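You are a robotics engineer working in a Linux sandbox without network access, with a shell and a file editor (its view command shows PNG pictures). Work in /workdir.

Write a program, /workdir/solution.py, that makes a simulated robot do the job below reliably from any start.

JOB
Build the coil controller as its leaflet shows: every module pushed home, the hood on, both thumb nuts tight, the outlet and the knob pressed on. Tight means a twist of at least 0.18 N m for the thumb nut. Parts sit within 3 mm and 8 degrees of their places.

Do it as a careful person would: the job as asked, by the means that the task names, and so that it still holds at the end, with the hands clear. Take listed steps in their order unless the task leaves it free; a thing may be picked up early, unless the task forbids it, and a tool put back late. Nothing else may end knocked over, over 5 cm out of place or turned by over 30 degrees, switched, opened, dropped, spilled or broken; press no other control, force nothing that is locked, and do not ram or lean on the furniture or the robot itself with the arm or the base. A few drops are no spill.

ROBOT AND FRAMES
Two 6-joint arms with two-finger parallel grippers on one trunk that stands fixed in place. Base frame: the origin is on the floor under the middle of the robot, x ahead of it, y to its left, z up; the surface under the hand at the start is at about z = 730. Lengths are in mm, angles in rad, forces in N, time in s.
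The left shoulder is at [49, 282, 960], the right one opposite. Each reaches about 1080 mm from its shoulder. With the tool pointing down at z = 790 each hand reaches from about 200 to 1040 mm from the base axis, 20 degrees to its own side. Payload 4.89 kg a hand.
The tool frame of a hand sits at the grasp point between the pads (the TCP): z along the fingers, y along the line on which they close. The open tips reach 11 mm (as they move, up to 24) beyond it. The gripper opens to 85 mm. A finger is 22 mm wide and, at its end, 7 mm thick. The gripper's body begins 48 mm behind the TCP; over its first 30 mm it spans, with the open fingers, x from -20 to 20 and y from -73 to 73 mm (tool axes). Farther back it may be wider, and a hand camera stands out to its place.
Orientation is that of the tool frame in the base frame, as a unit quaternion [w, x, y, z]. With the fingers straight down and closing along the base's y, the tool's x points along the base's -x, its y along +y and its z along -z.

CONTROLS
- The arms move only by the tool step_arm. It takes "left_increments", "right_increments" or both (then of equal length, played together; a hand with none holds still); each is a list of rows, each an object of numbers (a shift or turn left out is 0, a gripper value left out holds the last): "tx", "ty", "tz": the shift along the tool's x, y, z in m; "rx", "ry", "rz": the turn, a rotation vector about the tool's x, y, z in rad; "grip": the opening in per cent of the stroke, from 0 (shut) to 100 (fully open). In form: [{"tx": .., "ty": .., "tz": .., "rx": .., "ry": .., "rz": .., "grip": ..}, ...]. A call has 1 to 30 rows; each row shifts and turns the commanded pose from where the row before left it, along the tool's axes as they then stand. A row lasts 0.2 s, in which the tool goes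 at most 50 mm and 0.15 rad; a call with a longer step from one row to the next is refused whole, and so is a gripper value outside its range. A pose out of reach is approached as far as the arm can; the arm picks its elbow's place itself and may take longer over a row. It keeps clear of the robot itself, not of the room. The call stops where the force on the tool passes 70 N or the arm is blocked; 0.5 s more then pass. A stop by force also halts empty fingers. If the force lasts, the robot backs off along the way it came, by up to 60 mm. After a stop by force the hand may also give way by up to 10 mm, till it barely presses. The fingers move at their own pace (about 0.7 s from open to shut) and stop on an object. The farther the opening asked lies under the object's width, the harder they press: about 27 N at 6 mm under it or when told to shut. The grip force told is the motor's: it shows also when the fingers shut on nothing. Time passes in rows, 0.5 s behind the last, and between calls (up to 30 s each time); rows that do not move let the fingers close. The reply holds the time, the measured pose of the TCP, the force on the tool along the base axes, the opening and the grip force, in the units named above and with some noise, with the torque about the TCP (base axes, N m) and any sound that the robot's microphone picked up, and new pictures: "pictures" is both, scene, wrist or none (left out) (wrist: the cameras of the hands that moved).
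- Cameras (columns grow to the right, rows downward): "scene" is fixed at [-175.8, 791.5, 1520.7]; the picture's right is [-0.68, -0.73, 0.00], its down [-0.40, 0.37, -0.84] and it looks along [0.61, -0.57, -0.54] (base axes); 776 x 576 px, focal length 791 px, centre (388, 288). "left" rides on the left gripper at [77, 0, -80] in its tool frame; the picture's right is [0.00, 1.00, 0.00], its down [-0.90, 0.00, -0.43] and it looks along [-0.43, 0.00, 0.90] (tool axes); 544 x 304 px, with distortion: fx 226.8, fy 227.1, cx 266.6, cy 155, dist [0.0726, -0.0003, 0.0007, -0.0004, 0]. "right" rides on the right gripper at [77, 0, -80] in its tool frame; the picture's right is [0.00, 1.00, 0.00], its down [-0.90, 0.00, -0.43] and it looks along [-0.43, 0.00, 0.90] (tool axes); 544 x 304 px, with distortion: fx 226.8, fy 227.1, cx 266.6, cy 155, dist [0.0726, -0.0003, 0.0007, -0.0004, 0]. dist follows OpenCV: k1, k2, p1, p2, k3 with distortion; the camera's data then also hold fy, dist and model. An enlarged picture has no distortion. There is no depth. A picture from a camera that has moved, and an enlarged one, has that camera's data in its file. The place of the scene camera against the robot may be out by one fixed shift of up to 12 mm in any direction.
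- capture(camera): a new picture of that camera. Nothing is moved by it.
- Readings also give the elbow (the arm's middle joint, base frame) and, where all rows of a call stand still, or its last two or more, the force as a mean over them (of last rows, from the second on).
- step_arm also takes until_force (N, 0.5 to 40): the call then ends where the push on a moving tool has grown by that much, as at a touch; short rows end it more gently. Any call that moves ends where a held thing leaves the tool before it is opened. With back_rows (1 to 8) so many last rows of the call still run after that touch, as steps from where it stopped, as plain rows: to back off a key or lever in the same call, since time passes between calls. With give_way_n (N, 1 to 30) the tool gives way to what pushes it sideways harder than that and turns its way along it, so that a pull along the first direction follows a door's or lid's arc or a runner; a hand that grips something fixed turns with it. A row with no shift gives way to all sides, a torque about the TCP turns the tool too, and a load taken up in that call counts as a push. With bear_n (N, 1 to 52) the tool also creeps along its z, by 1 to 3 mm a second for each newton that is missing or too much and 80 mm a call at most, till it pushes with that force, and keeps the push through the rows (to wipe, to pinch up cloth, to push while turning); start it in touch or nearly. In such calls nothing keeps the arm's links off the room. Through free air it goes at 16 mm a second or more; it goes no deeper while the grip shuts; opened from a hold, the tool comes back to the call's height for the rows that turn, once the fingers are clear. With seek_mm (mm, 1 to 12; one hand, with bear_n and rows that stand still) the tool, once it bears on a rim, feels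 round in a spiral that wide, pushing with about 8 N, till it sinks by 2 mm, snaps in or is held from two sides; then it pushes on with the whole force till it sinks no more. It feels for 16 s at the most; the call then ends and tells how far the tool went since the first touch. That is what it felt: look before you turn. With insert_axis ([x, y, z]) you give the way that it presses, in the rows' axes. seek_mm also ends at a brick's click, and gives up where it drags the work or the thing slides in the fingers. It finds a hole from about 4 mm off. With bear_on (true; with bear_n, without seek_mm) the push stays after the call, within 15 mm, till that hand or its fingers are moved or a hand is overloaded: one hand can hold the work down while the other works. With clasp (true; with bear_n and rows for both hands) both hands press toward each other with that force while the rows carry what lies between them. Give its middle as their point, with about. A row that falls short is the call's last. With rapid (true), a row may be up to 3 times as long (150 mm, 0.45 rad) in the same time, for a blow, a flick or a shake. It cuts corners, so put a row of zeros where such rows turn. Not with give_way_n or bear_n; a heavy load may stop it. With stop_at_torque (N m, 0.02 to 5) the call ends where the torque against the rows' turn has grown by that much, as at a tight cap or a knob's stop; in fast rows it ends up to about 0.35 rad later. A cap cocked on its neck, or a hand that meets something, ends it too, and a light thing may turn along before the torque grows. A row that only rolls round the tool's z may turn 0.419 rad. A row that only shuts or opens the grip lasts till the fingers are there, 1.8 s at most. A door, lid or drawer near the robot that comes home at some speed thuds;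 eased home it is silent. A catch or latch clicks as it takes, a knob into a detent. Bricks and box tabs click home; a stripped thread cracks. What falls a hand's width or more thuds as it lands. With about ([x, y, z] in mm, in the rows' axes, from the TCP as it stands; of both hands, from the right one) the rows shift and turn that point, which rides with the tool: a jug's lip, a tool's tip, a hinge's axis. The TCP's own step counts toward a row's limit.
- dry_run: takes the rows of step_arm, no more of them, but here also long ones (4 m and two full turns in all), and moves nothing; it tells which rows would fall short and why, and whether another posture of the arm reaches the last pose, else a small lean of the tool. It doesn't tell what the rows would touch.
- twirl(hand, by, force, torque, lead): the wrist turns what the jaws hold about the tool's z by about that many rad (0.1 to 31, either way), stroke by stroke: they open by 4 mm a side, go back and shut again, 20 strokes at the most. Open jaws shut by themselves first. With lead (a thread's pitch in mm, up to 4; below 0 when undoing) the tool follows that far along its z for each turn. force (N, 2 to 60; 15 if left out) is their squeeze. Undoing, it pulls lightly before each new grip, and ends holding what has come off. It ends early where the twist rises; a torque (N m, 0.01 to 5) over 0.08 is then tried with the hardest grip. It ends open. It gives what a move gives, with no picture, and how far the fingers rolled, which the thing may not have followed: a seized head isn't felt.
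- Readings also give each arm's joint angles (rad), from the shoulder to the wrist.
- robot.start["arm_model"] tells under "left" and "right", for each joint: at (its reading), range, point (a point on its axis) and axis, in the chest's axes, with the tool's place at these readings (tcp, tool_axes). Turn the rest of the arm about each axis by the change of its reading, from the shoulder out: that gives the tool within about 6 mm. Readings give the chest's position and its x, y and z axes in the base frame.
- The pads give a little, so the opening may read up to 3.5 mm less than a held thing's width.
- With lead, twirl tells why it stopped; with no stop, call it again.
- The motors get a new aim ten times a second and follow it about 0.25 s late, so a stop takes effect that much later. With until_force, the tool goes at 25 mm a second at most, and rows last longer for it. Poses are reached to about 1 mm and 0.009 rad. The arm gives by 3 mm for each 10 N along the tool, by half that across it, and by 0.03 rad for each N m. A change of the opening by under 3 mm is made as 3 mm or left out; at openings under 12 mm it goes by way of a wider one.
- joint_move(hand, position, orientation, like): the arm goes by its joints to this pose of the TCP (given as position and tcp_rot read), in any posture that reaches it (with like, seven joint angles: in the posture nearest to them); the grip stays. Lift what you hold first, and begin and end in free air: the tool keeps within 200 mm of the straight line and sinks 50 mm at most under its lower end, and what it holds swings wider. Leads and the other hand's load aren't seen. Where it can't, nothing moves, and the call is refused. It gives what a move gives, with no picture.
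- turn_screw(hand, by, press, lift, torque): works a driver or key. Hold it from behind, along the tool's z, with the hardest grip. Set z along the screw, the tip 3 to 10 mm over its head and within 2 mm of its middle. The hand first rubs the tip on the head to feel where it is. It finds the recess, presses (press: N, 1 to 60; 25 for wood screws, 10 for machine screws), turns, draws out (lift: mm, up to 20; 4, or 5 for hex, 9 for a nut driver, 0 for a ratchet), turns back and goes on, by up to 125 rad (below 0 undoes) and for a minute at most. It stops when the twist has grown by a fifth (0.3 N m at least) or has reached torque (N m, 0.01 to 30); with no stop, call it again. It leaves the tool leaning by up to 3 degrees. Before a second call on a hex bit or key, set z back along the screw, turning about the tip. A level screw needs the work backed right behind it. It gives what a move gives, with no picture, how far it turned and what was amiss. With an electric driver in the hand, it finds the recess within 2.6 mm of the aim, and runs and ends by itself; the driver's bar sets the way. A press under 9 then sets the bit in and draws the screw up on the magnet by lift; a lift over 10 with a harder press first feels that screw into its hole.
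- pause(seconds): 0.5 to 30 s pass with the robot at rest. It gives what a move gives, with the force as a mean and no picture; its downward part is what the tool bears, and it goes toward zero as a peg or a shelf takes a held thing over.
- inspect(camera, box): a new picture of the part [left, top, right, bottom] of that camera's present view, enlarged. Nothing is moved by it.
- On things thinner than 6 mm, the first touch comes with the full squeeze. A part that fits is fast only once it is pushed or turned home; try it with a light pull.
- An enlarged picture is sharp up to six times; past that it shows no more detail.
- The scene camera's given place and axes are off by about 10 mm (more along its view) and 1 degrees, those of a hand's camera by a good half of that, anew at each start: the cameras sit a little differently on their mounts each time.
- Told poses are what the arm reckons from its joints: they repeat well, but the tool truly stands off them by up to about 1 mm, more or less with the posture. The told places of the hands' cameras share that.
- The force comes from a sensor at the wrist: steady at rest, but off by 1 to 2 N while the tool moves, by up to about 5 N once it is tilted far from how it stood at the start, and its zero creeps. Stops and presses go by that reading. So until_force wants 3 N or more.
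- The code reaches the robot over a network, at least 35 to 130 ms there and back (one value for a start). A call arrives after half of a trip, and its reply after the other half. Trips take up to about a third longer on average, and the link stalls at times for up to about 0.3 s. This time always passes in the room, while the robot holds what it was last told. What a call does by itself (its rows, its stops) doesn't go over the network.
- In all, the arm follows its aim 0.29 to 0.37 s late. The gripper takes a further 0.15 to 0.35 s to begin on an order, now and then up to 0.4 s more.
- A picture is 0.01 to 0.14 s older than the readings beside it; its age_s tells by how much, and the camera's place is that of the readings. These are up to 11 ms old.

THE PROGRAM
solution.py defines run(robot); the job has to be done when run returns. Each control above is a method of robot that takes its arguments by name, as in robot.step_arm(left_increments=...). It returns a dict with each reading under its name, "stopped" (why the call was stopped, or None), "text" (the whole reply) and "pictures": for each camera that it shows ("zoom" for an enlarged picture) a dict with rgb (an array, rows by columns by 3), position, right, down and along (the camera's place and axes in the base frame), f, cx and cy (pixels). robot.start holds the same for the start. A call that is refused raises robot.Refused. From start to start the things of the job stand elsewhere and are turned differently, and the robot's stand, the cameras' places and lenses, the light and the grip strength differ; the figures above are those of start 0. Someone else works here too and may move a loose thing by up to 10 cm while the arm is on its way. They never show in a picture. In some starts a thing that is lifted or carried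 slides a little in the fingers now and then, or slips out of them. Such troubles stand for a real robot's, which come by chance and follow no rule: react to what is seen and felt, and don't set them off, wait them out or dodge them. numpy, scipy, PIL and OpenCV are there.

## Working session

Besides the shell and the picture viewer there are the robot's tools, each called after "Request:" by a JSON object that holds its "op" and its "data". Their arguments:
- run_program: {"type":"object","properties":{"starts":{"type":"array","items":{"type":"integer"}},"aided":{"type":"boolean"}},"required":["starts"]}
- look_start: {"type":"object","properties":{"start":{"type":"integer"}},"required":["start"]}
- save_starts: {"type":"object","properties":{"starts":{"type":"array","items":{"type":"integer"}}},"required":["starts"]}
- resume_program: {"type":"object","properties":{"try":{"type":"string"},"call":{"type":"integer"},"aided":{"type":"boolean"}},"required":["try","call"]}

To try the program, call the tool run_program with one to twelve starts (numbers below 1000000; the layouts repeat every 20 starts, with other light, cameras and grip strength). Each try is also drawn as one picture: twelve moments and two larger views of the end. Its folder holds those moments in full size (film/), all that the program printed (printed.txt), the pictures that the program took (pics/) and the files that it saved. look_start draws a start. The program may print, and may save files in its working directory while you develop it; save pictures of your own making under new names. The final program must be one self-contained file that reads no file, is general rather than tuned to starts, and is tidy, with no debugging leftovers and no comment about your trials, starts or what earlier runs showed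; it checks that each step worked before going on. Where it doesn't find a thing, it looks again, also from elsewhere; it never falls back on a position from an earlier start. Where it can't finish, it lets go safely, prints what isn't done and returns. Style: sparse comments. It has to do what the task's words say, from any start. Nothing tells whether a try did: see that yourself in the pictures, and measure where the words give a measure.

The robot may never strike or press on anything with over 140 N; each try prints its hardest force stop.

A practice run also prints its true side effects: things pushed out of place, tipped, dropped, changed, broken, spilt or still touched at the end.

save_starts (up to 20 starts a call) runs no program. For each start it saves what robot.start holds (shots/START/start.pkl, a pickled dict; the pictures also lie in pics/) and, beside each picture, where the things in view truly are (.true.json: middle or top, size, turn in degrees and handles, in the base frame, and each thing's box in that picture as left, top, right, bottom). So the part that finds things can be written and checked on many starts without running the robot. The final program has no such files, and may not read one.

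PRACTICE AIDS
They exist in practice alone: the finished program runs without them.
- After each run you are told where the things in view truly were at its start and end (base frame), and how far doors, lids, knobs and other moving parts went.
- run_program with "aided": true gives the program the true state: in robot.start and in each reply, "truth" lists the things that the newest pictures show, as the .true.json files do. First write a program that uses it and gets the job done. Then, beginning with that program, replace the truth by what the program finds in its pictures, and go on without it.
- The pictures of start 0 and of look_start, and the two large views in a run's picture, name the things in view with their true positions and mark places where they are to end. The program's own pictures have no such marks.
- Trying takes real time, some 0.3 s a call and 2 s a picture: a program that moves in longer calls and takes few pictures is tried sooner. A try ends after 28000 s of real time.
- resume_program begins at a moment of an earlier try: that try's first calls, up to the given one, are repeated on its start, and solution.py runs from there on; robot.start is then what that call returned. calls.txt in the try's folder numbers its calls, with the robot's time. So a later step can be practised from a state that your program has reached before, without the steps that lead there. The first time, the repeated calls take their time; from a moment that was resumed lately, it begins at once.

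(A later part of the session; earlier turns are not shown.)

```bash
cd /workdir && cat src/a_geom.py src/b_vision.py
```

```text
import copy
import functools
import itertools

import cv2
import numpy as np
from scipy.optimize import least_squares
from scipy.spatial.transform import Rotation

X, Y, Z = np.eye(3)
TABLE = 730.0


# ---------------------------------------------------------------- poses

def vec(*v):
    return np.array(v, float)


def norm(v):
    return float(np.linalg.norm(v))


def unit(v):
    return v / np.linalg.norm(v, axis=-1, keepdims=True)


def rot(v):
    return cv2.Rodrigues(np.array(v, float))[0]


def rotvec(R):
    return Rotation.from_matrix(R).as_rotvec()


def pose(p=(0, 0, 0), R=np.eye(3)):
    T = np.eye(4)
    T[:3, :3], T[:3, 3] = R, p
    return T


def shift(x=0.0, y=0.0, z=0.0):
    return pose((x, y, z))


def turn(v):
    return pose(R=rot(v))


def inv(T):
    return pose(-T[:3, :3].T @ T[:3, 3], T[:3, :3].T)


def apply(T, points):
    return np.asarray(points) @ T[:3, :3].T + T[:3, 3]


def twist(T):
    return np.r_[T[:3, 3], rotvec(T[:3, :3])]


def untwist(d):
    return pose(d[:3], rot(d[3:]))


def between(A, B, t):
    R = A[:3, :3] @ rot(t * rotvec(A[:3, :3].T @ B[:3, :3]))
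    return pose(A[:3, 3] + t * (B[:3, 3] - A[:3, 3]), R)


def heading(v):
    return float(np.arctan2(v[1], v[0]))


def angle(a, b):
    return float(np.arccos(np.clip(unit(a) @ unit(b), -1, 1)))


def wrap(a):
    return (a + np.pi) % (2 * np.pi) - np.pi


def circle(step, full=2 * np.pi):
    return np.linspace(0, full, int(np.ceil(full / step)), endpoint=False)


def grid(*axes):
    return np.stack(np.meshgrid(*axes), -1).reshape(-1, len(axes)).astype(float)


def frame(z, y):
    """Axes with this z, and a y as near as can be to the given one."""
    z = unit(z)
    x = unit(np.cross(y, z))
    return np.c_[x, np.cross(z, x), z]


# ---------------------------------------------------------------- shapes

class Shape:
    """Boxes and upright cylinders, with points along the edges that a camera can see."""

    def __init__(self, step=2.0):
        self.step = step
        self.boxes, self.cylinders, self.sides = [], [], []
        self.points, self.tangents, self.tags = np.zeros((0, 3)), np.zeros((0, 3)), np.zeros(0, int)

    def add(self, points, tangents, tag):
        self.points = np.r_[self.points, points]
        self.tangents = np.r_[self.tangents, np.broadcast_to(tangents, points.shape)]
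        self.tags = np.r_[self.tags, np.full(len(points), tag)]
        return self

    def line(self, a, b, tag=0):
        a, b = vec(*a), vec(*b)
        n = max(1, int(norm(b - a) / self.step))
        trim = min(0.4, 1.2 / norm(b - a))
        t = np.linspace(trim, 1 - trim, n) if n > 1 else vec(0.5)
        return self.add(a + t[:, None] * (b - a), unit(b - a), tag)

    def rect(self, x, y, w, d, z, tag=0):
        c = [(x + i * w / 2, y + j * d / 2, z) for i, j in ((-1, -1), (1, -1), (1, 1), (-1, 1))]
        for k in range(4):
            self.line(c[k - 1], c[k], tag)
        return self

    def ring(self, x, y, r, z, tag=0):
        a = np.linspace(0, 2 * np.pi, max(12, int(2 * np.pi * r / self.step)), endpoint=False)
        c, s = np.cos(a), np.sin(a)
        return self.add(np.c_[x + r * c, y + r * s, z + 0 * a], np.c_[-s, c, 0 * a], tag)

    def box(self, x, y, w, d, z0, z1, tag=0, edges=True):
        self.boxes.append((vec(x, y, (z0 + z1) / 2), vec(w, d, z1 - z0) / 2))
        if edges:
            self.rect(x, y, w, d, z0, tag).rect(x, y, w, d, z1, tag)
            for i, j in itertools.product((-w / 2, w / 2), (-d / 2, d / 2)):
                self.line((x + i, y + j, z0), (x + i, y + j, z1), tag)
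        return self

    def cylinder(self, x, y, r, z0, z1, tag=0, edges=True, rims=(True, True)):
        self.cylinders.append((vec(x, y, (z0 + z1) / 2), r, (z1 - z0) / 2))
        if edges:
            self.sides.append((x, y, r, np.linspace(z0 + 1.2, z1 - 1.2, max(2, int((z1 - z0) / self.step))), tag))
            for z in itertools.compress((z0, z1), rims):
                self.ring(x, y, r, z, tag)
        return self

    def joined(self, other, at, edges):
        """A new shape: this one, and the other shifted to that place."""
        s = Shape()
        for part, (x, y, z) in ((self, (0, 0, 0)), (other, at)):
            s.boxes += [(c + (x, y, z), h) for c, h in part.boxes]
            s.cylinders += [(c + (x, y, z), r, h) for c, r, h in part.cylinders]
            if edges or part is self:
                s.sides += [(a + x, b + y, r, zs + z, tag) for a, b, r, zs, tag in part.sides]
                s.add(part.points + (x, y, z), part.tangents, 0)
        return s

    def around(self, place, radius):
        """The same solids with only the edges near this place."""
        s, near = copy.copy(self), np.linalg.norm(self.points - place, axis=1) < radius
        s.points, s.tangents, s.tags = self.points[near], self.tangents[near], self.tags[near]
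        s.sides = [side for side in self.sides if norm(vec(*side[:2], side[3][0]) - place) < radius]
        return s

    def hides(self, points, eye, margin=-0.08):
        """Which of the points have a solid between them and the eye."""
        ray = eye - points
        ray = np.where(np.abs(ray) < 1e-9, 1e-9, ray)
        hidden = np.zeros(len(points), bool)
        for c, h in self.boxes:
            a, b = (c - h - margin - points) / ray, (c + h + margin - points) / ray
            near, far = np.minimum(a, b).max(1), np.maximum(a, b).min(1)
            hidden |= (near < far) & (far > 0) & (near < 1)
        for c, r, h in self.cylinders:
            q = points - c
            aa = (ray[:, :2] ** 2).sum(1)
            mid = -(q[:, :2] * ray[:, :2]).sum(1) / aa
            square = mid ** 2 - ((q[:, :2] ** 2).sum(1) - (r + margin) ** 2) / aa
            root = np.sqrt(np.maximum(square, 0))
            a, b = (-h - margin - q[:, 2]) / ray[:, 2], (h + margin - q[:, 2]) / ray[:, 2]
            near, far = np.maximum(mid - root, np.minimum(a, b)), np.minimum(mid + root, np.maximum(a, b))
            hidden |= (square > 0) & (near < far) & (far > 0) & (near < 1)
        return hidden

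    def edges(self, eye):
        points, tangents, tags = [self.points], [self.tangents], [self.tags]
        for x, y, r, zs, tag in self.sides:
            d = eye[:2] - (x, y)
            if norm(d) > 1.5 * r:
                for a in heading(d) + vec(-1, 1) * np.arccos(r / norm(d)):
                    points.append(np.c_[x + r * np.cos(a) + 0 * zs, y + r * np.sin(a) + 0 * zs, zs])
                    tangents.append(np.tile(Z, (len(zs), 1)))
                    tags.append(np.full(len(zs), tag))
        points, tangents, tags = (np.concatenate(v) for v in (points, tangents, tags))
        seen = ~self.hides(points, eye)
        return points[seen], tangents[seen], tags[seen]

    def distance(self, points):
        d = np.full(len(points), 1e6)
        for c, h in self.boxes:
            q = np.abs(points - c) - h
            d = np.minimum(d, np.linalg.norm(np.maximum(q, 0), axis=1) + np.minimum(q.max(1), 0))
        for c, r, h in self.cylinders:
            q = np.c_[np.linalg.norm((points - c)[:, :2], axis=1) - r, np.abs(points[:, 2] - c[2]) - h]
            d = np.minimum(d, np.linalg.norm(np.maximum(q, 0), axis=1) + np.minimum(q.max(1), 0))
        return d

    def skin(self, step):
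        """Points all over the surface."""
        def spread(h):
            return np.linspace(-h, h, int(np.ceil(2 * h / step)) + 1)
        out = []
        for c, h in self.boxes:
            g = grid(*map(spread, h))
            out.append(c + g[np.isclose(np.abs(g), h).any(1)])
        for c, r, h in self.cylinders:
            for radius in np.linspace(r, 0, int(np.ceil(r / step)) + 1):
                a = np.linspace(0, 2 * np.pi, max(8, int(2 * np.pi * radius / step)), endpoint=False)
                for z in spread(h) if radius == r else (-h, h):
                    out.append(c + np.c_[radius * np.cos(a), radius * np.sin(a), z + 0 * a])
        return np.concatenate(out)

    def surface(self):
        return self.skin(4.0)

    def corners(self):
        return self.skin(40.0)
# ---------------------------------------------------------------- pictures

MOUNT = pose((77, 0, -80.5), frame(vec(-0.4305, 0, 0.9026), vec(-0.9026, 0, -0.4305)))
BINS = 8
HUES = {'red': (357, 13, 0.45), 'orange': (22, 11, 0.45), 'yellow': (45, 12, 0.4), 'green': (135, 30, 0.3),
        'blue': (226, 22, 0.45), 'slate': (224, 25, 0.2)}


def tip(gap):
    """How far the finger tips reach beyond the TCP."""
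    return float(np.interp(gap, (0, 15, 28, 40, 55, 70, 85), (24.2, 24.2, 23.5, 22.3, 19.7, 16.1, 10.6)))


@functools.lru_cache(None)
def gripper(gap, shut=None):
    """The hand as solids; with shut, also the room that the fingers sweep to get there."""
    shut = gap if shut is None else shut
    g, t, s = gap / 2, tip(gap), Shape()
    for side in (-1, 1):
        for half, y0, y1, z0, z1 in ((11, shut / 2, g + 7, t - 38, tip(shut)), (11, g + 7, g + 13.5, t - 40, t - 6),
                                     (14, g - 2, g + 32, t - 56, t - 39), (20, 0, 55 + g / 2.4, -70, t - 56)):
            s.box(0, side * (y0 + y1) / 2, 2 * half, y1 - y0, z0, z1, edges=False)
    s.box(0, 0, 40, 148, -100, -62, edges=False).box(-44, 0, 28, 36, -130, -76, edges=False)
    return s.cylinder(0, 0, 42, -260, -86, edges=False).box(80, 0, 44, 44, -125, -76, edges=False)


def fingers(gap):
    """The part of the hand that its own camera sees."""
    g, t, s = gap / 2, tip(gap), Shape()
    for side in (-1, 1):
        for half, y0, y1, z0, z1 in ((11, g, g + 7, t - 38, t), (11, g + 7, g + 14, t - 40, t - 5),
                                     (15, g - 1, g + 33, t - 70, t - 38)):
            s.box(0, side * (y0 + y1) / 2, 2 * half, y1 - y0, z0, z1, edges=False)
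    return s


class View:
    """An undistorted picture from a hand's camera."""

    def __init__(self, rgb, focal, centre, tool, hand, gap):
        self.rgb, self.focal, self.centre, self.tool, self.hand = rgb, focal, centre, tool, hand
        self.size = vec(rgb.shape[1], rgb.shape[0])
        self.fingers, self.blockers = fingers(gap), []
        self.smooth = cv2.GaussianBlur(rgb.astype(np.float32), (0, 0), 0.9)
        gx, gy = (cv2.Sobel(self.smooth, -1, *d, scale=1 / 8) for d in ((1, 0), (0, 1)))
        self.tensor = np.dstack([(gx * gx).sum(2), (gx * gy).sum(2), (gy * gy).sum(2)])
        self.grain = max(0.5, float(np.sqrt(np.percentile(self.tensor[..., 0] + self.tensor[..., 2], 35))))
        self.maps, self.free = {}, True

    @property
    def placed(self):
        return shift(*self.hand.bias) @ self.tool

    @property
    def camera(self):
        return self.placed @ self.hand.mount

    @property
    def eye(self):
        return self.camera[:3, 3]

    def project(self, points, camera=None):
        q = apply(inv(self.camera if camera is None else camera), points)
        return q[..., :2] / np.maximum(q[..., 2:], 1e-3) * self.focal + self.centre

    def at_height(self, uv, z):
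        q = (np.asarray(uv, float) - self.centre) / self.focal
        ray = np.concatenate([q, np.ones_like(q[..., :1])], -1) @ self.camera[:3, :3].T
        return self.eye + ray * (z - self.eye[2]) / np.minimum(ray[..., 2:], -1e-3)

    def scale(self, point):
        """Pixels to a millimetre at this point."""
        return self.focal / max(apply(inv(self.camera), point)[2], 1.0)

    def shows(self, points, others=(), border=4):
        uv = self.project(points)
        seen = (uv > border).all(1) & (uv < self.size - 1 - border).all(1)
        for shape, T in ((self.fingers, self.placed), *self.blockers, *others):
            if seen.any():
                back = inv(T)
                seen[seen] = ~shape.hides(apply(back, points[seen]), apply(back, self.eye), 0.0)
        return seen

    def outline(self, shape, T, others=()):
        """The edge points of a shape in view: where on the shape, where in the picture, normals and tags."""
        points, tangents, tags = shape.edges(apply(inv(T), self.eye))
        world = apply(T, points)
        uv = self.project(world)
        along = self.project(apply(T, points + 0.1 * tangents)) - uv
        seen = self.shows(world, others) & (np.linalg.norm(along, axis=1) > 0.025 * self.scale(T[:3, 3]))
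        along = unit(along[seen])
        return points[seen], uv[seen], np.c_[-along[:, 1], along[:, 0]], tags[seen]

    def sure(self, strength):
        """From 0 to 1: how surely a gradient is an edge and not grain."""
        return strength ** 2 / (strength ** 2 + (1.2 + 1.6 * self.grain) ** 2)

    def edge_near(self, uv, normals, reach):
        """Distance along each normal to the best edge within reach, and how sure that edge is."""
        steps = np.arange(-np.ceil(reach) - 1, np.ceil(reach) + 2)
        nx, ny = normals[:, :1], normals[:, 1:]
        J = 0
        for k in (-2, 0, 2):
            x, y = uv[:, :1] + steps * nx + k * ny, uv[:, 1:] + steps * ny - k * nx
            J = J + cv2.remap(self.tensor, x.astype(np.float32), y.astype(np.float32), cv2.INTER_LINEAR) / 3
        across = np.maximum(J[..., 0] * nx ** 2 + 2 * J[..., 1] * nx * ny + J[..., 2] * ny ** 2, 0)
        g = np.sqrt(across)
        clean = np.maximum(g - np.sqrt(np.maximum(J[..., 0] + J[..., 2] - across, 0)), 0)[:, 1:-1]
        clean *= (g[:, 1:-1] >= g[:, 2:]) & (g[:, 1:-1] > g[:, :-2])
        worth = self.sure(clean) * (1 + 0.25 * np.log1p(clean)) * np.exp(-0.5 * (steps[1:-1] / (0.8 * reach)) ** 2)
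        i, k = np.arange(len(uv)), np.argmax(worth, 1)
        a, b, c = g[i, k], g[i, k + 1], g[i, k + 2]
        return steps[k + 1] + np.clip(0.5 * (a - c) / np.minimum(a - 2 * b + c, -1e-6), -1, 1), self.sure(clean[i, k])

    def edge_maps(self, slack):
        """For each edge direction: how near every pixel is to such an edge."""
        if slack not in self.maps:
            J, maps = self.tensor, []
            x, y = np.meshgrid(*(np.arange(n, dtype=np.float32) for n in self.size.astype(int)))
            for a in np.arange(BINS) * np.pi / BINS:
                c, s = np.float32(np.cos(a)), np.float32(np.sin(a))
                across = np.maximum(J[..., 0] * c * c + 2 * J[..., 1] * c * s + J[..., 2] * s * s, 0)
                g = np.sqrt(across)
                clean = np.maximum(g - np.sqrt(np.maximum(J[..., 0] + J[..., 2] - across, 0)), 0)
                clean *= self.free
                for k in (-1, 1):
                    clean *= g >= cv2.remap(g, x + k * c, y + k * s, cv2.INTER_LINEAR)
                wide = cv2.dilate(self.sure(clean).astype(np.float32),
                                  cv2.getStructuringElement(cv2.MORPH_ELLIPSE, (2 * slack + 1,) * 2))
                wide = cv2.GaussianBlur(wide, (0, 0), 0.3 + 0.5 * slack)
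                maps.append((wide - 0.5 * cv2.blur(wide, (12 * slack + 1,) * 2))[::slack, ::slack].copy())
            self.maps[slack] = np.array(maps)
        return self.maps[slack]

    def votes(self, uv, normals, reach, slack):
        """The edge support of these points for every shift of them within reach, in steps of slack pixels."""
        rx, ry = (int(np.ceil(min(reach, n / 2) / slack)) for n in self.size)
        if (slack, rx, ry) not in self.maps:
            self.maps[slack, rx, ry] = [np.pad(m, ((ry, ry + 1), (rx, rx + 1))) for m in self.edge_maps(slack)]
        maps = self.maps[slack, rx, ry]
        bins = np.round(np.arctan2(normals[:, 1], normals[:, 0]) / np.pi * BINS).astype(int) % BINS
        total = np.zeros((2 * ry + 1, 2 * rx + 1), np.float32)
        for (x, y), k in zip(np.round(uv / slack).astype(int).tolist(), bins.tolist()):
            total += maps[k][y:y + 2 * ry + 1, x:x + 2 * rx + 1]
        return total / max(len(uv), 1)

    def agreement(self, points, tangents, slack):
        """The edge support of rows of points."""
        uv = self.project(points)
        along = self.project(points + tangents) - uv
        bins = np.round(np.arctan2(along[..., 0], -along[..., 1]) / np.pi * BINS).astype(int) % BINS
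        x, y = np.moveaxis(np.clip(uv, 0, self.size - 1).astype(int) // slack, -1, 0)
        return (self.edge_maps(slack)[bins, y, x] * ((uv > 0) & (uv < self.size)).all(-1)).mean(-1)

    def cover(self, others):
        """Leaves the fingers and these things out of all searches."""
        us, vs = (np.arange(0, n, 4) + 1.5 for n in self.size)
        free = self.shows(self.at_height(grid(us, vs), TABLE + 1), others, -9).reshape(len(vs), len(us))
        self.free = cv2.resize(cv2.erode(free.astype(np.uint8), None), self.rgb.shape[1::-1], interpolation=0) > 0
        self.forget()

    def forget(self):
        self.maps = {}

    def hsv(self):
        return cv2.cvtColor(self.smooth * self.hand.balance / 255, cv2.COLOR_RGB2HSV)

    def coloured(self, hue):
        h, s, v = self.hsv.transpose(2, 0, 1)
        if hue is None:
            return (s < 0.3) | (s * v < 0.06)
        middle, width, least = HUES[hue]
        return (np.abs((h - middle + 180) % 360 - 180) < width) & (s > least) & (s * v > 0.1 * least)

    def pick(self, picture, points):
        x, y = np.round(self.project(points)).astype(int).T
        return picture[np.clip(y, 0, picture.shape[0] - 1), np.clip(x, 0, picture.shape[1] - 1)]

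    def blobs(self, hue, area, z):
        """Places at that height with at least so many square millimetres of this hue, the largest first."""
        _, _, stats, middles = cv2.connectedComponentsWithStats((self.coloured(hue) & self.free).astype(np.uint8))
        places = [self.at_height(middles[k], z) for k in 1 + np.argsort(-stats[1:, 4])[:12]]
        return [p for p, n in zip(places, -np.sort(-stats[1:, 4])) if n > area * self.scale(p) ** 2]


# ---------------------------------------------------------------- fitting shapes to pictures

def snaps(shape, T, view, reach, slack=2, others=(), count=1):
    """Slides the shape level to where its edges fit best: so many poses, each with its score."""
    points, uv, normals, _ = view.outline(shape, T, others)
    if len(points) < 8:
        return [(0.0, T)]
    middle, some = apply(T, points.mean(0)), slice(None, None, 1 + len(points) // 160)
    total = view.votes(uv[some], normals[some], 8 * np.ceil(reach * view.scale(T[:3, 3]) / 8), slack)
    found, apart = [], int(15 * view.scale(middle) / slack) + 1
    for _ in range(count):
        y, x = np.unravel_index(np.argmax(total), total.shape)
        move = slack * (vec(x, y) - (vec(*total.shape[::-1]) - 1) / 2)
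        found.append((float(total[y, x]), shift(*(view.at_height(view.project(middle) + move, middle[2]) - middle)) @ T))
        total[max(0, y - apart):y + apart, max(0, x - apart):x + apart] = -1
    return found


def snap(shape, T, view, reach, slack=2, others=()):
    return snaps(shape, T, view, reach, slack, others)[0][1]


def best(scored, count=1):
    return sorted(scored, key=lambda item: -item[0])[:count]


def edge_rows(shape, T, view, reach, others=()):
    """For each edge point: its miss in pixels, how that changes with a twist of T, and a weight."""
    points, uv, normals, _ = view.outline(shape, T, others)
    if not len(points):
        return np.zeros(0), np.zeros((0, 6)), np.zeros(0), np.zeros(0)
    reach = max(2.0, reach * view.scale(T[:3, 3]))
    miss, weight = view.edge_near(uv, normals, reach)
    local = inv(view.camera) @ T
    q = apply(local, points)
    g = np.c_[normals, -(normals * q[:, :2]).sum(1) / q[:, 2]] * view.focal / q[:, 2:]
    g = g @ local[:3, :3]
    return miss, np.c_[g, np.cross(points, g)], weight, np.full(len(miss), max(0.8, reach / 3))


def robust_step(miss, J, weight, width, stiffness, pull):
    step = np.zeros(J.shape[1])
    for k in (2, 1, 1, 1, 1):
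        w = weight / (1 + ((miss - J @ step) / (k * width)) ** 2) ** 2 / (4 * width ** 2)
        step = np.linalg.solve(J.T @ (J * w[:, None]) + stiffness, J.T @ (w * miss) + stiffness @ pull)
    return step


def fit(shape, T, views, reaches=(2.5, 1.5, 1.0, 0.6, 0.4), loose=(5, 5, 5, 0.2, 0.2, 0.2), others=()):
    """Draws the shape's edges onto those in the pictures; loose is how far it may leave T, in its own axes."""
    prior, stiffness = T, np.diag(1 / np.array(loose, float) ** 2)
    for reach in reaches:
        rows = [np.concatenate(c) for c in zip(*(edge_rows(shape, T, v, reach, others) for v in views))]
        T = T @ untwist(robust_step(*rows, stiffness, twist(inv(T) @ prior)))
    return T


def support(shape, T, views, others=(), tag=None, slack=0.45):
    """The share of the shape's edge points in view that lie on an edge."""
    total, count = 0.0, 0
    for view in views:
        _, uv, normals, tags = view.outline(shape, T, others)
        if tag is not None:
            uv, normals = uv[tags == tag], normals[tags == tag]
        if len(uv):
            width = max(1.0, slack * view.scale(T[:3, 3]))
            miss, weight = view.edge_near(uv, normals, max(2.0, 1.5 * width))
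            total, count = total + (weight * np.exp(-0.5 * (miss / width) ** 2)).sum(), count + len(uv)
    return total / (count + 4)


def solve_mount(shape, T, views):
    """Sets the camera's mount to the one that best explains views from several sides, and gives the shape's pose."""
    def misses(x):
        mount, P = MOUNT @ untwist(x[:6]), T @ untwist(x[6:])
        rows = [root @ twist(inv(tool @ mount @ local) @ P) for tool, local, root in seen]
        return np.concatenate(rows + [x / (6, 6, 8, 0.012, 0.012, 0.012, 30, 30, 8, 0.003, 0.003, 0.1)])

    for reach, slack in ((32, 3), (8, 2)):
        seen = []
        for view in views:
            tries = best([x for a in np.linspace(-1, 1, 7) * reach / 400 for dz in (-reach / 4, 0, reach / 4)
                          for x in snaps(shape, T @ pose(dz * Z, rot(a * Z)), view, reach, slack)], 2)
            tries = [fit(shape, P, [view], (2.5, 2, 1.5, 1, 1, 0.6, 0.5), (10, 10, 10, 0.03, 0.03, 0.03)) for _, P in tries]
            score, P = best((support(shape, P, [view]), P) for P in tries)[0]
            if score > 0.62:
                miss, J, weight, width = edge_rows(shape, P, view, 0.5)
                w = weight / (1 + (miss / width) ** 2) ** 2
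                spread = np.linalg.inv(J.T @ (J * w[:, None]) + 1e-3 * np.eye(6))
                spread += np.diag(vec(0.2, 0.2, 0.2, 0.001, 0.001, 0.001) ** 2)
                seen.append((view.placed, inv(view.camera) @ P, np.linalg.cholesky(np.linalg.inv(spread)).T))
        x = least_squares(misses, np.zeros(12), loss='soft_l1', x_scale='jac').x
        views[0].hand.mount, T = MOUNT @ untwist(x[:6]), T @ untwist(x[6:])
    return T
```

```bash
cd /workdir && cat src/c_things.py src/c_zfind.py
```

```text
# ---------------------------------------------------------------- the things of the job

SOCKET_TOP = 22.0
HOOD_SEAT = 8.8
HOOD_TOP = 60.0
PANEL = HOOD_SEAT + HOOD_TOP
DISPLAY, DISPLAY_AT = (51, 35), (0, 4)
PITCH, TIGHT = 1.0, 0.3
SOCKETS = ((56, -30, 14.7, 14.7), (29, -30, 19.8, 13.8), (-12, -30, 43.7, 9.4), (-54, -30, 20.6, 17.6),
           (47, 33, 25.8, 21.8), (8, 33, 31.8, 21.8), (-42, 33, 43.8, 21.8))
STUDS = ((-77, 6), (77, 6))
OUTLET_HOLE, KNOB_SHAFT = (-50, -38), (46, -40)


class Kind:
    """A loose part: its body stands on z = 0, what goes into the socket lies below, and a share of it has its hue."""

    def __init__(self, name, shape, size, below, hue=None, is_round=False, labelled=False, share=0.45):
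        self.name, self.shape, self.size, self.below = name, shape, vec(*size), below
        self.hue, self.is_round, self.labelled, self.share = hue, is_round, labelled, share
        self.body = shape.surface[shape.surface[:, 2] >= 0]
        self.height = self.size[2]
        self.middle = vec(0, 0, self.height / 2)

    def centre(self, T):
        return apply(T, self.middle)

    def about_middle(self, v):
        return shift(*self.middle) @ turn(v) @ shift(*-self.middle)

    @functools.lru_cache(None)
    def rests(self, fine):
        """The poses in which it can stand or lie, with its middle over the origin."""
        step = (4.0 if self.size[0] < 100 else 8.0) / fine / (norm(self.size) / 2)
        ends = circle(9 if self.is_round else step, np.pi)
        if self.size[0] > 100:
            faces = [(np.zeros(3), circle(step))]
        else:
            faces = [(np.zeros(3), ends), (np.pi * X, ends), (np.pi / 2 * X, circle(step))]
            faces += [] if self.is_round or self.size[0] > 3 * self.size[1] else [(np.pi / 2 * Y, circle(step))]
        poses = []
        for v, yaws in faces:
            T = turn(v) @ shift(*-self.middle)
            low = apply(T, self.shape.corners)[:, 2].min() if v.any() else T[2, 3]
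            poses += [pose(-low * Z, rot(a * Z)) @ T for a in yaws]
        return poses


def pins(shape, pitch, r):
    for x in (-pitch / 2, pitch / 2):
        shape.cylinder(x, 0, r, -9, 0, tag=1, rims=(True, False))
    return shape


def can(r, z, top_r, top):
    """A cylinder with a rounded upper edge."""
    return Shape(1.2).cylinder(0, 0, r, 0, z, rims=(True, False)).cylinder(0, 0, top_r, z, top, rims=(False, True))


def heat_sink():
    s = Shape(2.5).box(0, 0, 33.9, 26, 0, 5)
    for x in np.linspace(-16.27, 16.27, 9):
        s.box(x, 0, 1.35, 26, 5, 32, edges=False)
        for side in (-1, 1):
            s.line((x + side * 0.67, -13, 32), (x + side * 0.67, 13, 32))
            for y in (-13, 13):
                s.line((x + side * 0.67, y, 5), (x + side * 0.67, y, 32))
    return pins(s, 19, 2.0)


def control_card():
    s = Shape(1.5).box(0, 0, 46, 2, 0, 33).box(0, 0, 32, 2, -9, 0, tag=1).box(0, 0, 26, 12, 14, 31)
    for x in (-14, 0, 14):
        s.box(x, 0, 8, 5, 4, 10)
    return s


def chassis():
    s = Shape(2.5).box(0, 0, 185.3, 135.4, 0, HOOD_SEAT, edges=False).rect(0, 0, 140, 104, 10.4)
    top = SOCKET_TOP - 0.4
    for x, y, w, d in SOCKETS:
        s.box(x, y, w, d, 8, top, edges=False).rect(x, y, w, d, top)
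    s.ring(56, -30, 4, top).rect(29, -30, 11.8, 4.3, top).rect(-12, -30, 33.1, 3, top)
    for x, y, pitch, r in ((-54, -30, 10, 1.9), (47, 33, 13, 2.3), (8, 33, 19, 2.5), (-42, 33, 28, 2.5)):
        s.ring(x - pitch / 2, y, r, top).ring(x + pitch / 2, y, r, top)
    for x, y in STUDS:
        s.cylinder(x, y, 4.8, 8, 66, edges=False).cylinder(x, y, 2.9, 66, 80, edges=False)
    for i, j in itertools.product((-1, 1), repeat=2):
        s.box(81.1 * i, 56.1 * j, 10.2, 10.2, 8, 27.7, edges=False)
        s.box(79.1 * i, 54.1 * j, 6.3, 6.3, 27.7, 35.8, edges=False)
    return s


def chassis_close_up():
    s = chassis().rect(0, 0, 185.3, 135.4, HOOD_SEAT)
    for i, j in itertools.product((-1, 1), repeat=2):
        for x, y, w, d in SOCKETS:
            s.line((x + i * w / 2, y + j * d / 2, 11), (x + i * w / 2, y + j * d / 2, SOCKET_TOP))
        s.rect(81.1 * i, 56.1 * j, 10.2, 10.2, HOOD_SEAT).rect(79.1 * i, 54.1 * j, 6.3, 6.3, 35.8)
        for x, y in ((86.2, 51), (76, 61.2), (86.2, 61.2)):
            s.line((x * i, y * j, HOOD_SEAT), (x * i, y * j, 27.7))
    for x, y in STUDS:
        s.cylinder(x, y, 3, 67, 79.6, rims=(False, True))
    return s


def hood():
    s = Shape(3).box(0, 0, 180, 130, 0, HOOD_TOP).box(*DISPLAY_AT, *DISPLAY, HOOD_TOP, 79.3)
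    for x, y in STUDS:
        s.ring(x, y, 4.1, HOOD_TOP, tag=1)
    return s.ring(*OUTLET_HOLE, 9.15, HOOD_TOP, tag=1).cylinder(*KNOB_SHAFT, 2.8, HOOD_TOP, 73, tag=1)


def leaflet():
    s = Shape(12).box(0, 145, 420, 304, -12, 0, edges=False).rect(0, 148, 420, 297, 0).rect(151, 62, 91, 64, 0)
    for x in np.linspace(-200, 200, 5):
        s.line((x, 8, 0), (x, 258, 0))
    for y in (8, 133, 258):
        s.line((-200, y, 0), (200, y, 0))
    return s


CHASSIS = chassis()
BLOCK = Shape(5).box(0, 0, 190, 180, 0, 16)
MAT = Shape(6).box(0, 0, 210, 240, 0, 9)
LEAFLET = leaflet()
LEAFLET_LEAN = pose((0, 0, 7), rot(1.04 * X))

RELAY = Kind('relay', pins(Shape(1.5).box(0, 0, 25.7, 23.7, 0, 29.9), 13, 2.0), (26, 24, 30), 9, 'orange',
             labelled=True)
HEAT_SINK = Kind('heat sink', heat_sink(), (34, 26, 32), 9)
POWER = Kind('power module', pins(Shape().box(0, 0, 47.7, 27.7, 0, 30.9), 28, 2.1), (48, 28, 31), 9,
             labelled=True)
FUSE = Kind('fuse', can(7.35, 20.4, 6.95, 21.6).cylinder(0, 0, 3.4, -8.5, 0, tag=1, rims=(True, False)),
            (15, 15, 22), 9, 'red', True)
PROBE = Kind('probe module', Shape(1.5).box(0, 0, 19.7, 14.7, 0, 25.9).box(0, 0, 11, 3.6, -9, 0, tag=1),
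             (20, 15, 26), 9, 'yellow', labelled=True)
CARD = Kind('control card', control_card(), (46, 12, 33), 9, 'green', share=0.12)
CAPACITOR = Kind('capacitor', pins(can(9.9, 28.5, 9.6, 29.6).ring(0, 0, 8.4, 30), 10, 1.5),
                 (20, 20, 30), 9, 'blue', True, share=0.28)
HOOD = Kind('hood', hood(), (180, 130, 80), 0, 'slate')
NUT = Kind('thumb nut', Shape(1.2).cylinder(0, 0, 12.65, 8.1, 17.9).cylinder(0, 0, 7.7, 0, 8.1)
           .ring(0, 0, 3.4, 18).ring(0, 0, 3.4, 0), (26, 26, 18), 0, 'yellow', True)
OUTLET = Kind('outlet', Shape(1.2).cylinder(0, 0, 12.3, 0, 12.6).ring(0, 0, 9, 13).ring(0, 0, 1.9, 13)
              .cylinder(0, 0, 8.2, -9, 0, rims=(True, False)), (25, 25, 13), 9, None, True)
KNOB = Kind('knob', can(14.9, 18.3, 12.9, 19.5), (30, 30, 20), 0, None, True)

# In the leaflet's order: each part, its seat on the chassis, and how far above that it begins to engage.
PLAN = ((RELAY, (47, 33, SOCKET_TOP), 9), (HEAT_SINK, (8, 33, SOCKET_TOP), 9), (POWER, (-42, 33, SOCKET_TOP), 9),
        (FUSE, (56, -30, SOCKET_TOP), 9), (PROBE, (29, -30, SOCKET_TOP), 9), (CARD, (-12, -30, SOCKET_TOP), 9),
        (CAPACITOR, (-54, -30, SOCKET_TOP), 9), (HOOD, (0, 0, HOOD_SEAT), 73),
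        (NUT, (*STUDS[0], PANEL), 11), (NUT, (*STUDS[1], PANEL), 11),
        (OUTLET, (*OUTLET_HOLE, PANEL), 9), (KNOB, (*KNOB_SHAFT, PANEL), 13))
# ---------------------------------------------------------------- finding things in pictures

def scan(shape, poses, view, slack, count):
    """The best fits anywhere in a view from straight above, at most one for each place."""
    start = shift(*view.at_height(view.size / 2, TABLE))
    found = []
    for score, T in best([x for P in poses for x in snaps(shape, start @ P, view, 2000, slack, count=count)], 400):
        if len(found) < count and all(norm((T - P)[:2, 3]) > 25 for _, P in found):
            found.append((score, T))
    return found


def flat_guesses(shape, view):
    """Poses of a big thing that lies level on the table, with their scores."""
    for _, T in scan(shape, [turn(a * Z) for a in circle(0.06, np.pi)], view, 1, 5):
        T = best([x for a in (-0.03, 0, 0.03) for x in snaps(shape, T @ turn(a * Z), view, 16, 1)])[0][1]
        T = fit(shape, T, [view], (5, 3, 2), (9, 9, 0.1, 1e-3, 1e-3, 0.1))
        yield support(shape, T, [view]), T


def find_leaflet(views, behind):
    shifts = grid(np.arange(60, 400, 10), np.arange(-320, 320, 10), [0])
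    found = []
    for a in np.arange(-0.5, 0.51, 0.05):
        T = pose(behind, rot((a - np.pi / 2) * Z)) @ LEAFLET_LEAN
        points, tangents = apply(T, LEAFLET.points[::3]) + shifts[:, None], LEAFLET.tangents[::3] @ T[:3, :3].T
        scores = sum(view.agreement(points, tangents, 2) for view in views)
        found += [(scores[k], shift(*shifts[k]) @ T) for k in np.argsort(-scores)[:6]]
    found = [fit(LEAFLET, T, views, (7, 5, 3, 2), (9, 4, 4, 0.01, 0.03, 0.03)) for _, T in best(found, 16)]
    return best((support(LEAFLET, T, views), T) for T in found)[0]


def likeness(kind, T, views, others=()):
    """The share of the part's body that shows its colour, in the view that shows most."""
    points, shares = kind.body[::1 + len(kind.body) // 200], [0.0]
    for view in views:
        seen = apply(T, points[~kind.shape.hides(points, apply(inv(T), view.eye))])
        seen = seen[view.shows(seen, others)]
        if len(seen):
            shares.append(view.pick(view.coloured(kind.hue), seen + 0.2 * (kind.centre(T) - seen)).mean())
    return max(shares)


def gain(shape, T, views, others=()):
    """Grows with every edge that the pose explains, and falls with every one that it gets wrong."""
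    count = sum(len(view.outline(shape, T, others)[0]) for view in views)
    return (support(shape, T, views, others) - 0.3) * np.sqrt(count)


def distinct(scored, count):
    """The best scored poses, no two turned alike."""
    kept = []
    for score, T in best(scored, 60):
        if len(kept) < count and all(abs(T[:3, 0] @ P[:3, 0]) < 0.96 or T[:3, 2] @ P[:3, 2] < 0.96 for _, P in kept):
            kept.append((score, T))
    return kept


def guesses(kind, place, view, others, reach, count):
    """Poses near this place on the ground that fit one view, with their scores."""
    slack = int(np.clip(round(view.scale(place) * (1.1 if kind is not HOOD else 2)), 1, 5))
    found = [snaps(kind.shape, shift(*place) @ P, view, reach, slack, others)[0] for P in kind.rests(1.5)]
    return distinct(found, count)


def likely(kind, T, others):
    """From 0 to 1: parts seldom lean or stand on their heads, and never sink into the table or other things."""
    up = np.abs(T[2, :3])
    lean = np.arccos(min(1.0, max(up[2], norm(up[:2]) if kind.is_round else up.max())))
    depths = [TABLE - apply(T, kind.shape.corners)[:, 2].min()]
    if kind is not HOOD:
        depths += [-shape.distance(apply(inv(P) @ T, kind.body)).min() for shape, P in others if shape is not MAT]
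    return np.exp(-lean / 2.5 - max(0.0, max(depths) - 3) / 3) * (0.85 if T[2, 2] < -0.7 else 1.0)


def spun(kind, T, views, others):
    """The pose turned about its own axis as the pins or the label tell."""
    if kind is CAPACITOR:
        turned = [T @ turn(a * Z) for a in circle(0.15, np.pi) - np.pi / 2]
        score, P = best((support(kind.shape, P, views, others, 1), P) for P in turned)[0]
        return P if score > max(0.3, support(kind.shape, T, views, others, 1) + 0.05) else T
    if kind.labelled:
        # The name is printed on the back half of the top.
        name = grid(np.linspace(-0.36, 0.36, 30), (0.07, 0.11, 0.15), [1]) * kind.size
        bands, contrast = (apply(T, name), apply(T, name * (1, -1, 1))), 0.0
        for view in views:
            if T[:3, 2] @ unit(view.eye - bands[0][0]) > 0.25 and all(view.shows(b, others).mean() > 0.7 for b in bands):
                back, front = (view.pick(view.smooth, band).mean() for band in bands)
                contrast += (front - back) / (front + back)
        return T @ turn(np.pi * Z) if contrast < -0.02 else T
    return T


def measure(kind, starts, views, others):
    """The pose that fits all views best, from guesses that fit the first."""
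    def scored(T, reaches):
        T = fit(kind.shape, T, views, reaches + (1,), (6, 6, 6, 0.3, 0.3, 0.3), others=others)
        T = fit(kind.shape, spun(kind, T, views, others), views, (0.7, 0.5), (6, 6, 6, 0.3, 0.3, 0.3), others=others)
        return gain(kind.shape, T, views, others) * likely(kind, T, others), T

    def deepened(T):
        shifts = np.arange(-22, 30, 1.0)[:, None] * unit(views[0].eye - kind.centre(T))
        scores = -1e-3 * np.linalg.norm(shifts, axis=1)
        for view in views[1:]:
            points, tangents, _ = kind.shape.edges(apply(inv(T), view.eye))
            scores += view.agreement(apply(T, points) + shifts[:, None], tangents @ T[:3, :3].T, 2)
        return shift(*shifts[np.argmax(scores)]) @ T

    found = [scored(deepened(T), reaches) for _, T in starts for reaches in ((1,), (3, 2, 1.5))]
    lean = 0.06 if kind is HOOD else 0.22
    for phase in (0, 0.5):
        for _, T in distinct(found, 3 if phase == 0 else 1):
            for a in circle(1.1) + phase:
                P = T @ kind.about_middle(T[:3, :3].T @ rot(a * Z) @ X * lean)
                found.append(scored(deepened(snap(kind.shape, P, views[0], 5, 2, others)), (2, 1.5)))
    found.append(scored(best(found)[0][1] @ kind.about_middle(np.pi * (Z if kind is HOOD else X)), (1,)))
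    return best(found)[0][1]


def remeasure(kind, T, tool, views, others, spin):
    """The pose of a held part that may have slid or swung between the pads since it was at T; with spin, or turned."""
    pad = tool @ shift(z=15)
    slides = grid(np.arange(-9, 9.1, 1.5), [0], np.arange(-9, 16.6, 1.5))
    moved = slides @ tool[:3, :3].T
    found = []
    for a in np.linspace(-1, 1, 11) * (0.2 if kind is HOOD else 0.55):
        P, scores = pad @ turn(a * Y) @ inv(pad) @ T, -0.003 * np.linalg.norm(slides, axis=1)
        for view in views:
            points, tangents, _ = kind.shape.edges(apply(inv(P), view.eye))
            seen = np.flatnonzero(view.shows(apply(P, points), others))[::2]
            if len(seen):
                scores += view.agreement(apply(P, points[seen]) + moved[:, None], tangents[seen] @ P[:3, :3].T, 3)
        found += [(scores[k], shift(*moved[k]) @ P) for k in np.argsort(-scores)[:2]]
    fits, loose = [], (3, 3, 3, 0.1, 0.1, 0.1 if spin else 0.01)
    for P in [T] + [P for _, P in best(found, 5)]:
        P = fit(kind.shape, P, views, (2, 1.5, 1), loose, others=others)
        P = fit(kind.shape, spun(kind, P, views, others) if spin else P, views, (0.7, 0.5, 0.4), loose, others=others)
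        fits.append((gain(kind.shape, P, views, others), P))
    return best(fits)[0][1]


def is_there(kind, T, views, others):
    return (min(support(kind.shape, T, [view], others) for view in views) > (0.42 if kind.hue else 0.58)
            and likeness(kind, T, views, others) > kind.share and likely(kind, T, others) > 0.45)
```

```bash
cd /workdir && cat src/d_hand.py src/e_cell.py
```

```text
# ---------------------------------------------------------------- arms and hands

DOWN = np.diag((-1.0, 1.0, -1.0))
TRAVEL = TABLE + 112
OPEN = 85.0


class Failed(Exception):
    """A step did not work."""


class Lost(Failed):
    """Trying again would not help."""


def attitude(R):
    """The tool's lean from straight down, as a rotation vector, and its turn about the vertical."""
    axis = np.cross(-Z, R[:, 2])
    lean = axis * angle(-Z, R[:, 2]) / max(norm(axis), 1e-9)
    return lean, heading((rot(-lean) @ R @ DOWN)[:, 0])


def sweep(A, B, laps=0):
    """Poses from A to B, a row apart, that lean evenly and roll the short way round or by laps more."""
    (lean, roll), (lean2, roll2) = attitude(A[:3, :3]), attitude(B[:3, :3])
    by, way = wrap(roll2 - roll) + 2 * np.pi * laps, B[:3, 3] - A[:3, 3]
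    n = int(max(1, np.ceil(norm(way) / 40), np.ceil(np.hypot(by, norm(lean2 - lean)) / 0.12)))
    return [pose(A[:3, 3] + t * way, rot(lean + t * (lean2 - lean)) @ rot((roll + t * by) * Z) @ DOWN)
            for t in np.arange(1, n + 1) / n]


class Arm:
    """Tool poses from joint angles and back."""

    def __init__(self, model, chest, angles, tool):
        self.used = [k for k, (low, high) in enumerate(model['range']) if high > low]
        self.at, self.points, self.axes, self.range = (np.array(model[key])[self.used]
                                                       for key in ('at', 'point', 'axis', 'range'))
        self.chest, self.tool, self.room = chest, np.eye(4), None
        self.rest = np.array(angles)[self.used]
        self.tool = inv(self.forward(self.rest)[0]) @ tool

    def forward(self, angles):
        """The tool's pose, its Jacobian and the places of the joints."""
        T, points, axes = self.chest, [], []
        for q, point, axis in zip(angles - self.at, self.points, self.axes):
            points.append(apply(T, point))
            axes.append(T[:3, :3] @ axis)
            R = rot(q * axis)
            T = T @ pose(point - R @ point, R)
        T = T @ self.tool
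        return T, np.c_[np.cross(axes, T[:3, 3] - points) / 300, axes].T, np.array(points)

    def solve(self, goal, angles):
        for _ in range(25):
            T, J, _ = self.forward(angles)
            miss = np.r_[(goal[:3, 3] - T[:3, 3]) / 300, rotvec(goal[:3, :3] @ T[:3, :3].T)]
            if norm(miss) < 0.002:
                return angles
            step = np.linalg.solve(J.T @ J + 1e-4 * np.eye(6), J.T @ miss)
            angles = angles + step * min(1, 0.5 / norm(step))
        return None

    def allows(self, angles, margin):
        return (angles is not None and (angles > self.range[:, 0] + margin).all() and angles[2] > 4 * margin
                and (angles < self.range[:, 1] - margin).all() and np.sin(angles[4]) > 4 * margin
                and (self.room is None or self.room(self.forward(angles)[2][2:]) > 66 + 200 * margin))

    def reaches(self, goal):
        angles = self.rest.copy()
        for sign in (1, -1):
            angles[5] = self.rest[5] + sign * attitude(goal[:3, :3])[1]
            if self.forward(angles)[0][:3, 0] @ rot(attitude(goal[:3, :3])[1] * Z) @ -X > 0.99:
                break
        angles = self.solve(goal, angles)
        return angles is not None and self.allows(np.r_[angles[:5], wrap(angles[5])], 0.09)

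    def follows(self, way, angles):
        for T in way:
            angles = self.solve(T, angles)
            if not self.allows(angles, 0.02):
                return False
        return True


class Hand:
    def __init__(self, cell, name, side):
        start = cell.robot.start
        self.cell, self.name, self.side = cell, name, side
        self.mount, self.bias, self.other = MOUNT, np.zeros(3), None
        self.load, self.held, self.width = None, None, 0.0
        self.lens, self.balance = start['pictures'][name], np.ones(3, np.float32)
        self.read(start)
        chest = pose(start['chest position'], np.array(start['chest axes']).T)
        self.arm = Arm(start['arm_model'][name], chest, self.angles, self.T)
        self.home = pose((380, side * 400, TABLE + 260), DOWN)

    def read(self, reply):
        def reading(key):
            return np.array(reply[f'{self.name}_{key}'], float)
        if f'{self.name}_position' in reply:
            self.T = pose(reading('position') + self.bias, Rotation.from_quat(np.roll(reading('tcp_rot'), -1)).as_matrix())
            self.angles, self.force, self.gap = reading('joint angles'), reading('force'), float(reading('finger_gap'))

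    def play(self, way, step=45.0, grip=None, still=0, **options):
        """Runs the tool through these poses, and tells whether nothing stopped it."""
        rows, A = [], self.T
        for B in way:
            d = twist(inv(A) @ B)
            n = int(max(1, np.ceil(norm(d[:3]) / step), np.ceil(norm(d[3:]) / 0.145)))
            for k in range(n):
                d = twist(inv(between(A, B, k / n)) @ between(A, B, (k + 1) / n)) / (1000, 1000, 1000, 1, 1, 1)
                rows.append(dict(zip(('tx', 'ty', 'tz', 'rx', 'ry', 'rz'), map(float, d))))
            A = B
        rows += [{'tx': 0.0} for _ in range(still)]
        if grip is not None:
            rows[0]['grip'] = float(np.clip(grip / OPEN * 100, 0, 100))
        for k in range(0, len(rows), 30):
            if self.cell.call('step_arm', **{f'{self.name}_increments': rows[k:k + 30]}, **options)['stopped']:
                return False
        return True

    def miss(self, goal):
        d = twist(inv(self.T) @ goal)
        return max(norm(d[:3]), 70 * norm(d[3:]))

    def settle(self, goal, within=0.5):
        for _ in range(3):
            if self.miss(goal) > within:
                self.play([goal], step=10, still=2)

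    def feel(self, goal, force=6.0, step=5.0):
        """Goes slowly toward the goal, and tells whether it got there without a touch."""
        return self.play([goal], step=step, until_force=force)

    def grip(self, gap):
        self.play([], grip=gap, still=3)

    def take(self, part, T, grasp):
        """Shuts on the part, which is at T."""
        self.grip(0)
        if not grasp.least < self.gap < grasp.width + 3:
            self.let_go(grasp.opening)
            raise Failed(f'the {self.name} hand missed the {part.kind.name}')
        self.load, self.held, self.width = part, inv(self.T) @ T, self.gap

    def let_go(self, opening=None):
        self.load = None
        self.grip(opening or self.gap + 8)
        self.play([self.T @ shift(z=-45)], step=15)

    @property
    def solid(self):
        return gripper(round(self.gap))

    def points(self, which):
        """The corners or the surface of the hand and its load, in the tool's axes."""
        points = getattr(self.solid, which)
        return np.r_[points, apply(self.held, getattr(self.load.kind.shape, which))] if self.load else points

    def clearance(self, T, cloud):
        """The least distance between the room and this hand with its load."""
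        room = self.cell.clearance(self.solid, T, cloud)
        return min(room, self.cell.clearance(self.load.kind.shape, T @ self.held, cloud)) if self.load else room

    def obstacles(self, beside):
        cloud = self.cell.cloud()
        return np.r_[cloud, apply(self.other.T, self.other.points('surface')[::3])] if beside else cloud

    def raised(self, T):
        return shift(z=max(0.0, TRAVEL - apply(T, self.points('corners'))[:, 2].min())) @ T

    def route(self, goal, beside):
        cloud = self.obstacles(beside)
        A, B = self.raised(self.T), self.raised(goal)
        least = min(12.0, self.clearance(A, cloud) - 1, self.clearance(B, cloud) - 1)
        for back, out, up in ((0, 0, 0), (0, 0, 50), (90, 0, 0), (0, 110, 0), (90, 110, 60), (200, 0, 60)):
            aside = shift(-back, self.side * out, up)
            corners = [A, aside @ A, aside @ B, B]
            for laps in (0, 1, -1):
                way = [T for k in range(3) for T in sweep(corners[k], corners[k + 1], laps * (k == 1))
                       if k == 1 or back or out or up]
                if self.arm.follows(way + [goal], self.angles[self.arm.used]):
                    if all(self.clearance(T, cloud) > least for T in way):
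                        return [A] + way
        raise Failed(f'the {self.name} hand finds no way')

    def travel(self, goal, grip=None, beside=False):
        """Up, across and gently down to the goal; the other hand makes room unless they are to work side by side."""
        if not beside and self.other.is_near([self.T, goal]):
            self.other.park()
        if self.miss(goal) > 30:
            way = self.route(goal, beside)
            if not ((self.miss(way[0]) < 3 or self.play(way[:1], step=25)) and self.play(way[1:], grip=grip, still=1)):
                raise Failed(f'the {self.name} hand was stopped on its way')
            if self.miss(way[-1]) > 12:
                raise Failed(f'the {self.name} hand fell short')
        elif grip is not None and abs(grip - self.gap) > 3:
            self.grip(grip)
        if self.miss(goal) > 3 and not self.feel(goal, 10, 10):
            self.play([shift(z=20) @ self.T], step=10)
            raise Failed(f'the {self.name} hand met something')

    def is_near(self, way):
        mine = apply(self.T, ((0, 0, 0), (0, 0, -240)))
        theirs = np.concatenate([apply(T, ((0, 0, 0), (0, 0, -240))) for T in way])
        return self.side * mine[:, 1].mean() < (self.side * theirs[:, 1]).max() + 290

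    def park(self):
        if self.miss(self.home) > 30:
            self.travel(self.home, beside=True)

    def shoot(self, target, width):
        """An enlarged picture around the target, so many millimetres wide."""
        q = apply(inv(self.T @ self.mount), target)
        size = vec(*self.lens['rgb'].shape[1::-1])
        u = q[:2] / max(q[2], 1.0)
        u = u * (1 + self.lens['dist'][0] * min(u @ u, 2)) * self.lens['f'] + (self.lens['cx'], self.lens['cy'])
        half = size / 2 * np.clip(width / max(q[2], 1.0) * self.lens['f'] / size[0], 1 / 6, 1)
        u = np.clip(u, half, size - half)
        box = [int(round(v)) for v in (*(u - half), *(u + half))]
        pic = self.cell.call('inspect', camera=self.name, box=box)['pictures']['zoom']
        tool = pose(self.T[:3, 3] - self.bias, frame(pic['along'], pic['down']) @ MOUNT[:3, :3].T)
        return View(pic['rgb'], pic['f'], vec(pic['cx'], pic['cy']), tool, self, self.gap)

    def stand(self, target, distance, slant, bearing):
        """The tool's pose from which the camera looks at the target, so far from straight down and from that side."""
        out = rot(bearing * Z) @ X
        along = -np.sin(slant) * out - np.cos(slant) * Z
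        return pose(target - distance * along, frame(along, np.sin(slant) * Z - np.cos(slant) * out)) @ inv(MOUNT)

    def look(self, target, width, distance, slant=0.0, bearing=None, beside=False):
        bearing = -self.side * np.pi / 2 if bearing is None else bearing
        cloud = self.obstacles(beside)
        for more, by in itertools.product((0, 50, 110), (0, 0.5, -0.5, 1.1, -1.1, np.pi, 1.6, -1.6)):
            T = self.stand(target, distance + more, slant, bearing + by)
            if self.arm.reaches(T) and self.clearance(T, cloud) > 20:
                self.travel(T, None if self.load else OPEN, beside)
                return self.shoot(target, width)
        raise Failed(f'the {self.name} camera cannot get there')
# ---------------------------------------------------------------- the work place

# The bench stands in a corner: how far from the chassis the arms may go, behind it, to its right and to its left.
BEHIND, RIGHT, LEFT = 380, 720, 820


class Part:
    """A loose part: T is its pose while that is known, place is where to look for it first."""

    def __init__(self, kind, seat, lead):
        self.kind, self.seat, self.lead = kind, seat, lead
        self.T, self.place, self.origin, self.pins, self.moves = None, None, None, None, 0
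        self.fast, self.fitted = False, False


class Cell:
    """The robot and what is known of the things round it."""

    def __init__(self, robot):
        self.robot = robot
        self.left, self.right = self.hands = Hand(self, 'left', 1), Hand(self, 'right', -1)
        self.left.other, self.right.other = self.right, self.left
        self.parts = [Part(*step) for step in PLAN]
        self.assembly, self.chassis, self.leaflet, self.trays = chassis_close_up(), None, None, {}
        self.heard = ''

    def call(self, control, **arguments):
        try:
            reply = getattr(self.robot, control)(**arguments)
        except self.robot.Refused as error:
            raise Failed(f'{control} was refused: {error}')
        self.heard += reply['text']
        for hand in self.hands:
            hand.read(reply)
        for hand in self.hands:
            if hand.load and (hand.gap < hand.width / 2 or 'left the' in (reply.get('stopped') or '') and hand.gap < hand.width - 2):
                part, hand.load = hand.load, None
                part.place = part.kind.centre(hand.T @ hand.held)
                raise Failed(f'the {part.kind.name} slipped out of the {hand.name} hand')
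        return reply

    def solids(self, without=None):
        found = [] if self.chassis is None else [(self.assembly, self.chassis)]
        found += [(part.kind.shape, part.T) for part in self.parts if part.T is not None and part is not without]
        return found + list(self.trays.items())

    def near(self, place, without=None):
        """The things that may hide a part of something at this place."""
        return [(shape, T) for shape, T in self.solids(without) if shape.distance(apply(inv(T), place[None]))[0] < 70]

    def cloud(self, without=None):
        return np.concatenate([np.zeros((0, 3))] + [apply(T, shape.surface) for shape, T in self.solids(without)])

    def ground(self, place, without):
        """The point under this place on which a thing would rest."""
        cloud = self.cloud(without)
        return vec(*place[:2], max([TABLE, *cloud[np.linalg.norm((cloud - place)[:, :2], axis=1) < 4, 2]]))

    def room(self, points):
        """How far inside the bounds of the work place these points are."""
        x, y = (points - self.chassis[:3, 3])[:, :2].T
        return min(BEHIND - x.max(), y.min() + RIGHT, LEFT - y.max())

    def clearance(self, shape, T, cloud, table=TABLE):
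        """The least distance of a shape from the table, the walls, the leaflet and these points."""
        corners = apply(T, shape.corners)
        least = corners[:, 2].min() - table
        if self.chassis is not None:
            least = min(least, self.room(corners))
        if self.leaflet is not None:
            least = min(least, LEAFLET.distance(apply(inv(self.leaflet), corners)).min())
        near = cloud[((cloud > corners.min(0) - 25) & (cloud < corners.max(0) + 25)).all(1)]
        return min(least, shape.distance(apply(inv(T), near)).min()) if len(near) else least

    def hand_for(self, place):
        return self.left if place[1] > self.chassis[1, 3] - 20 else self.right

    def seat(self, part):
        return self.chassis @ shift(*part.seat)
```

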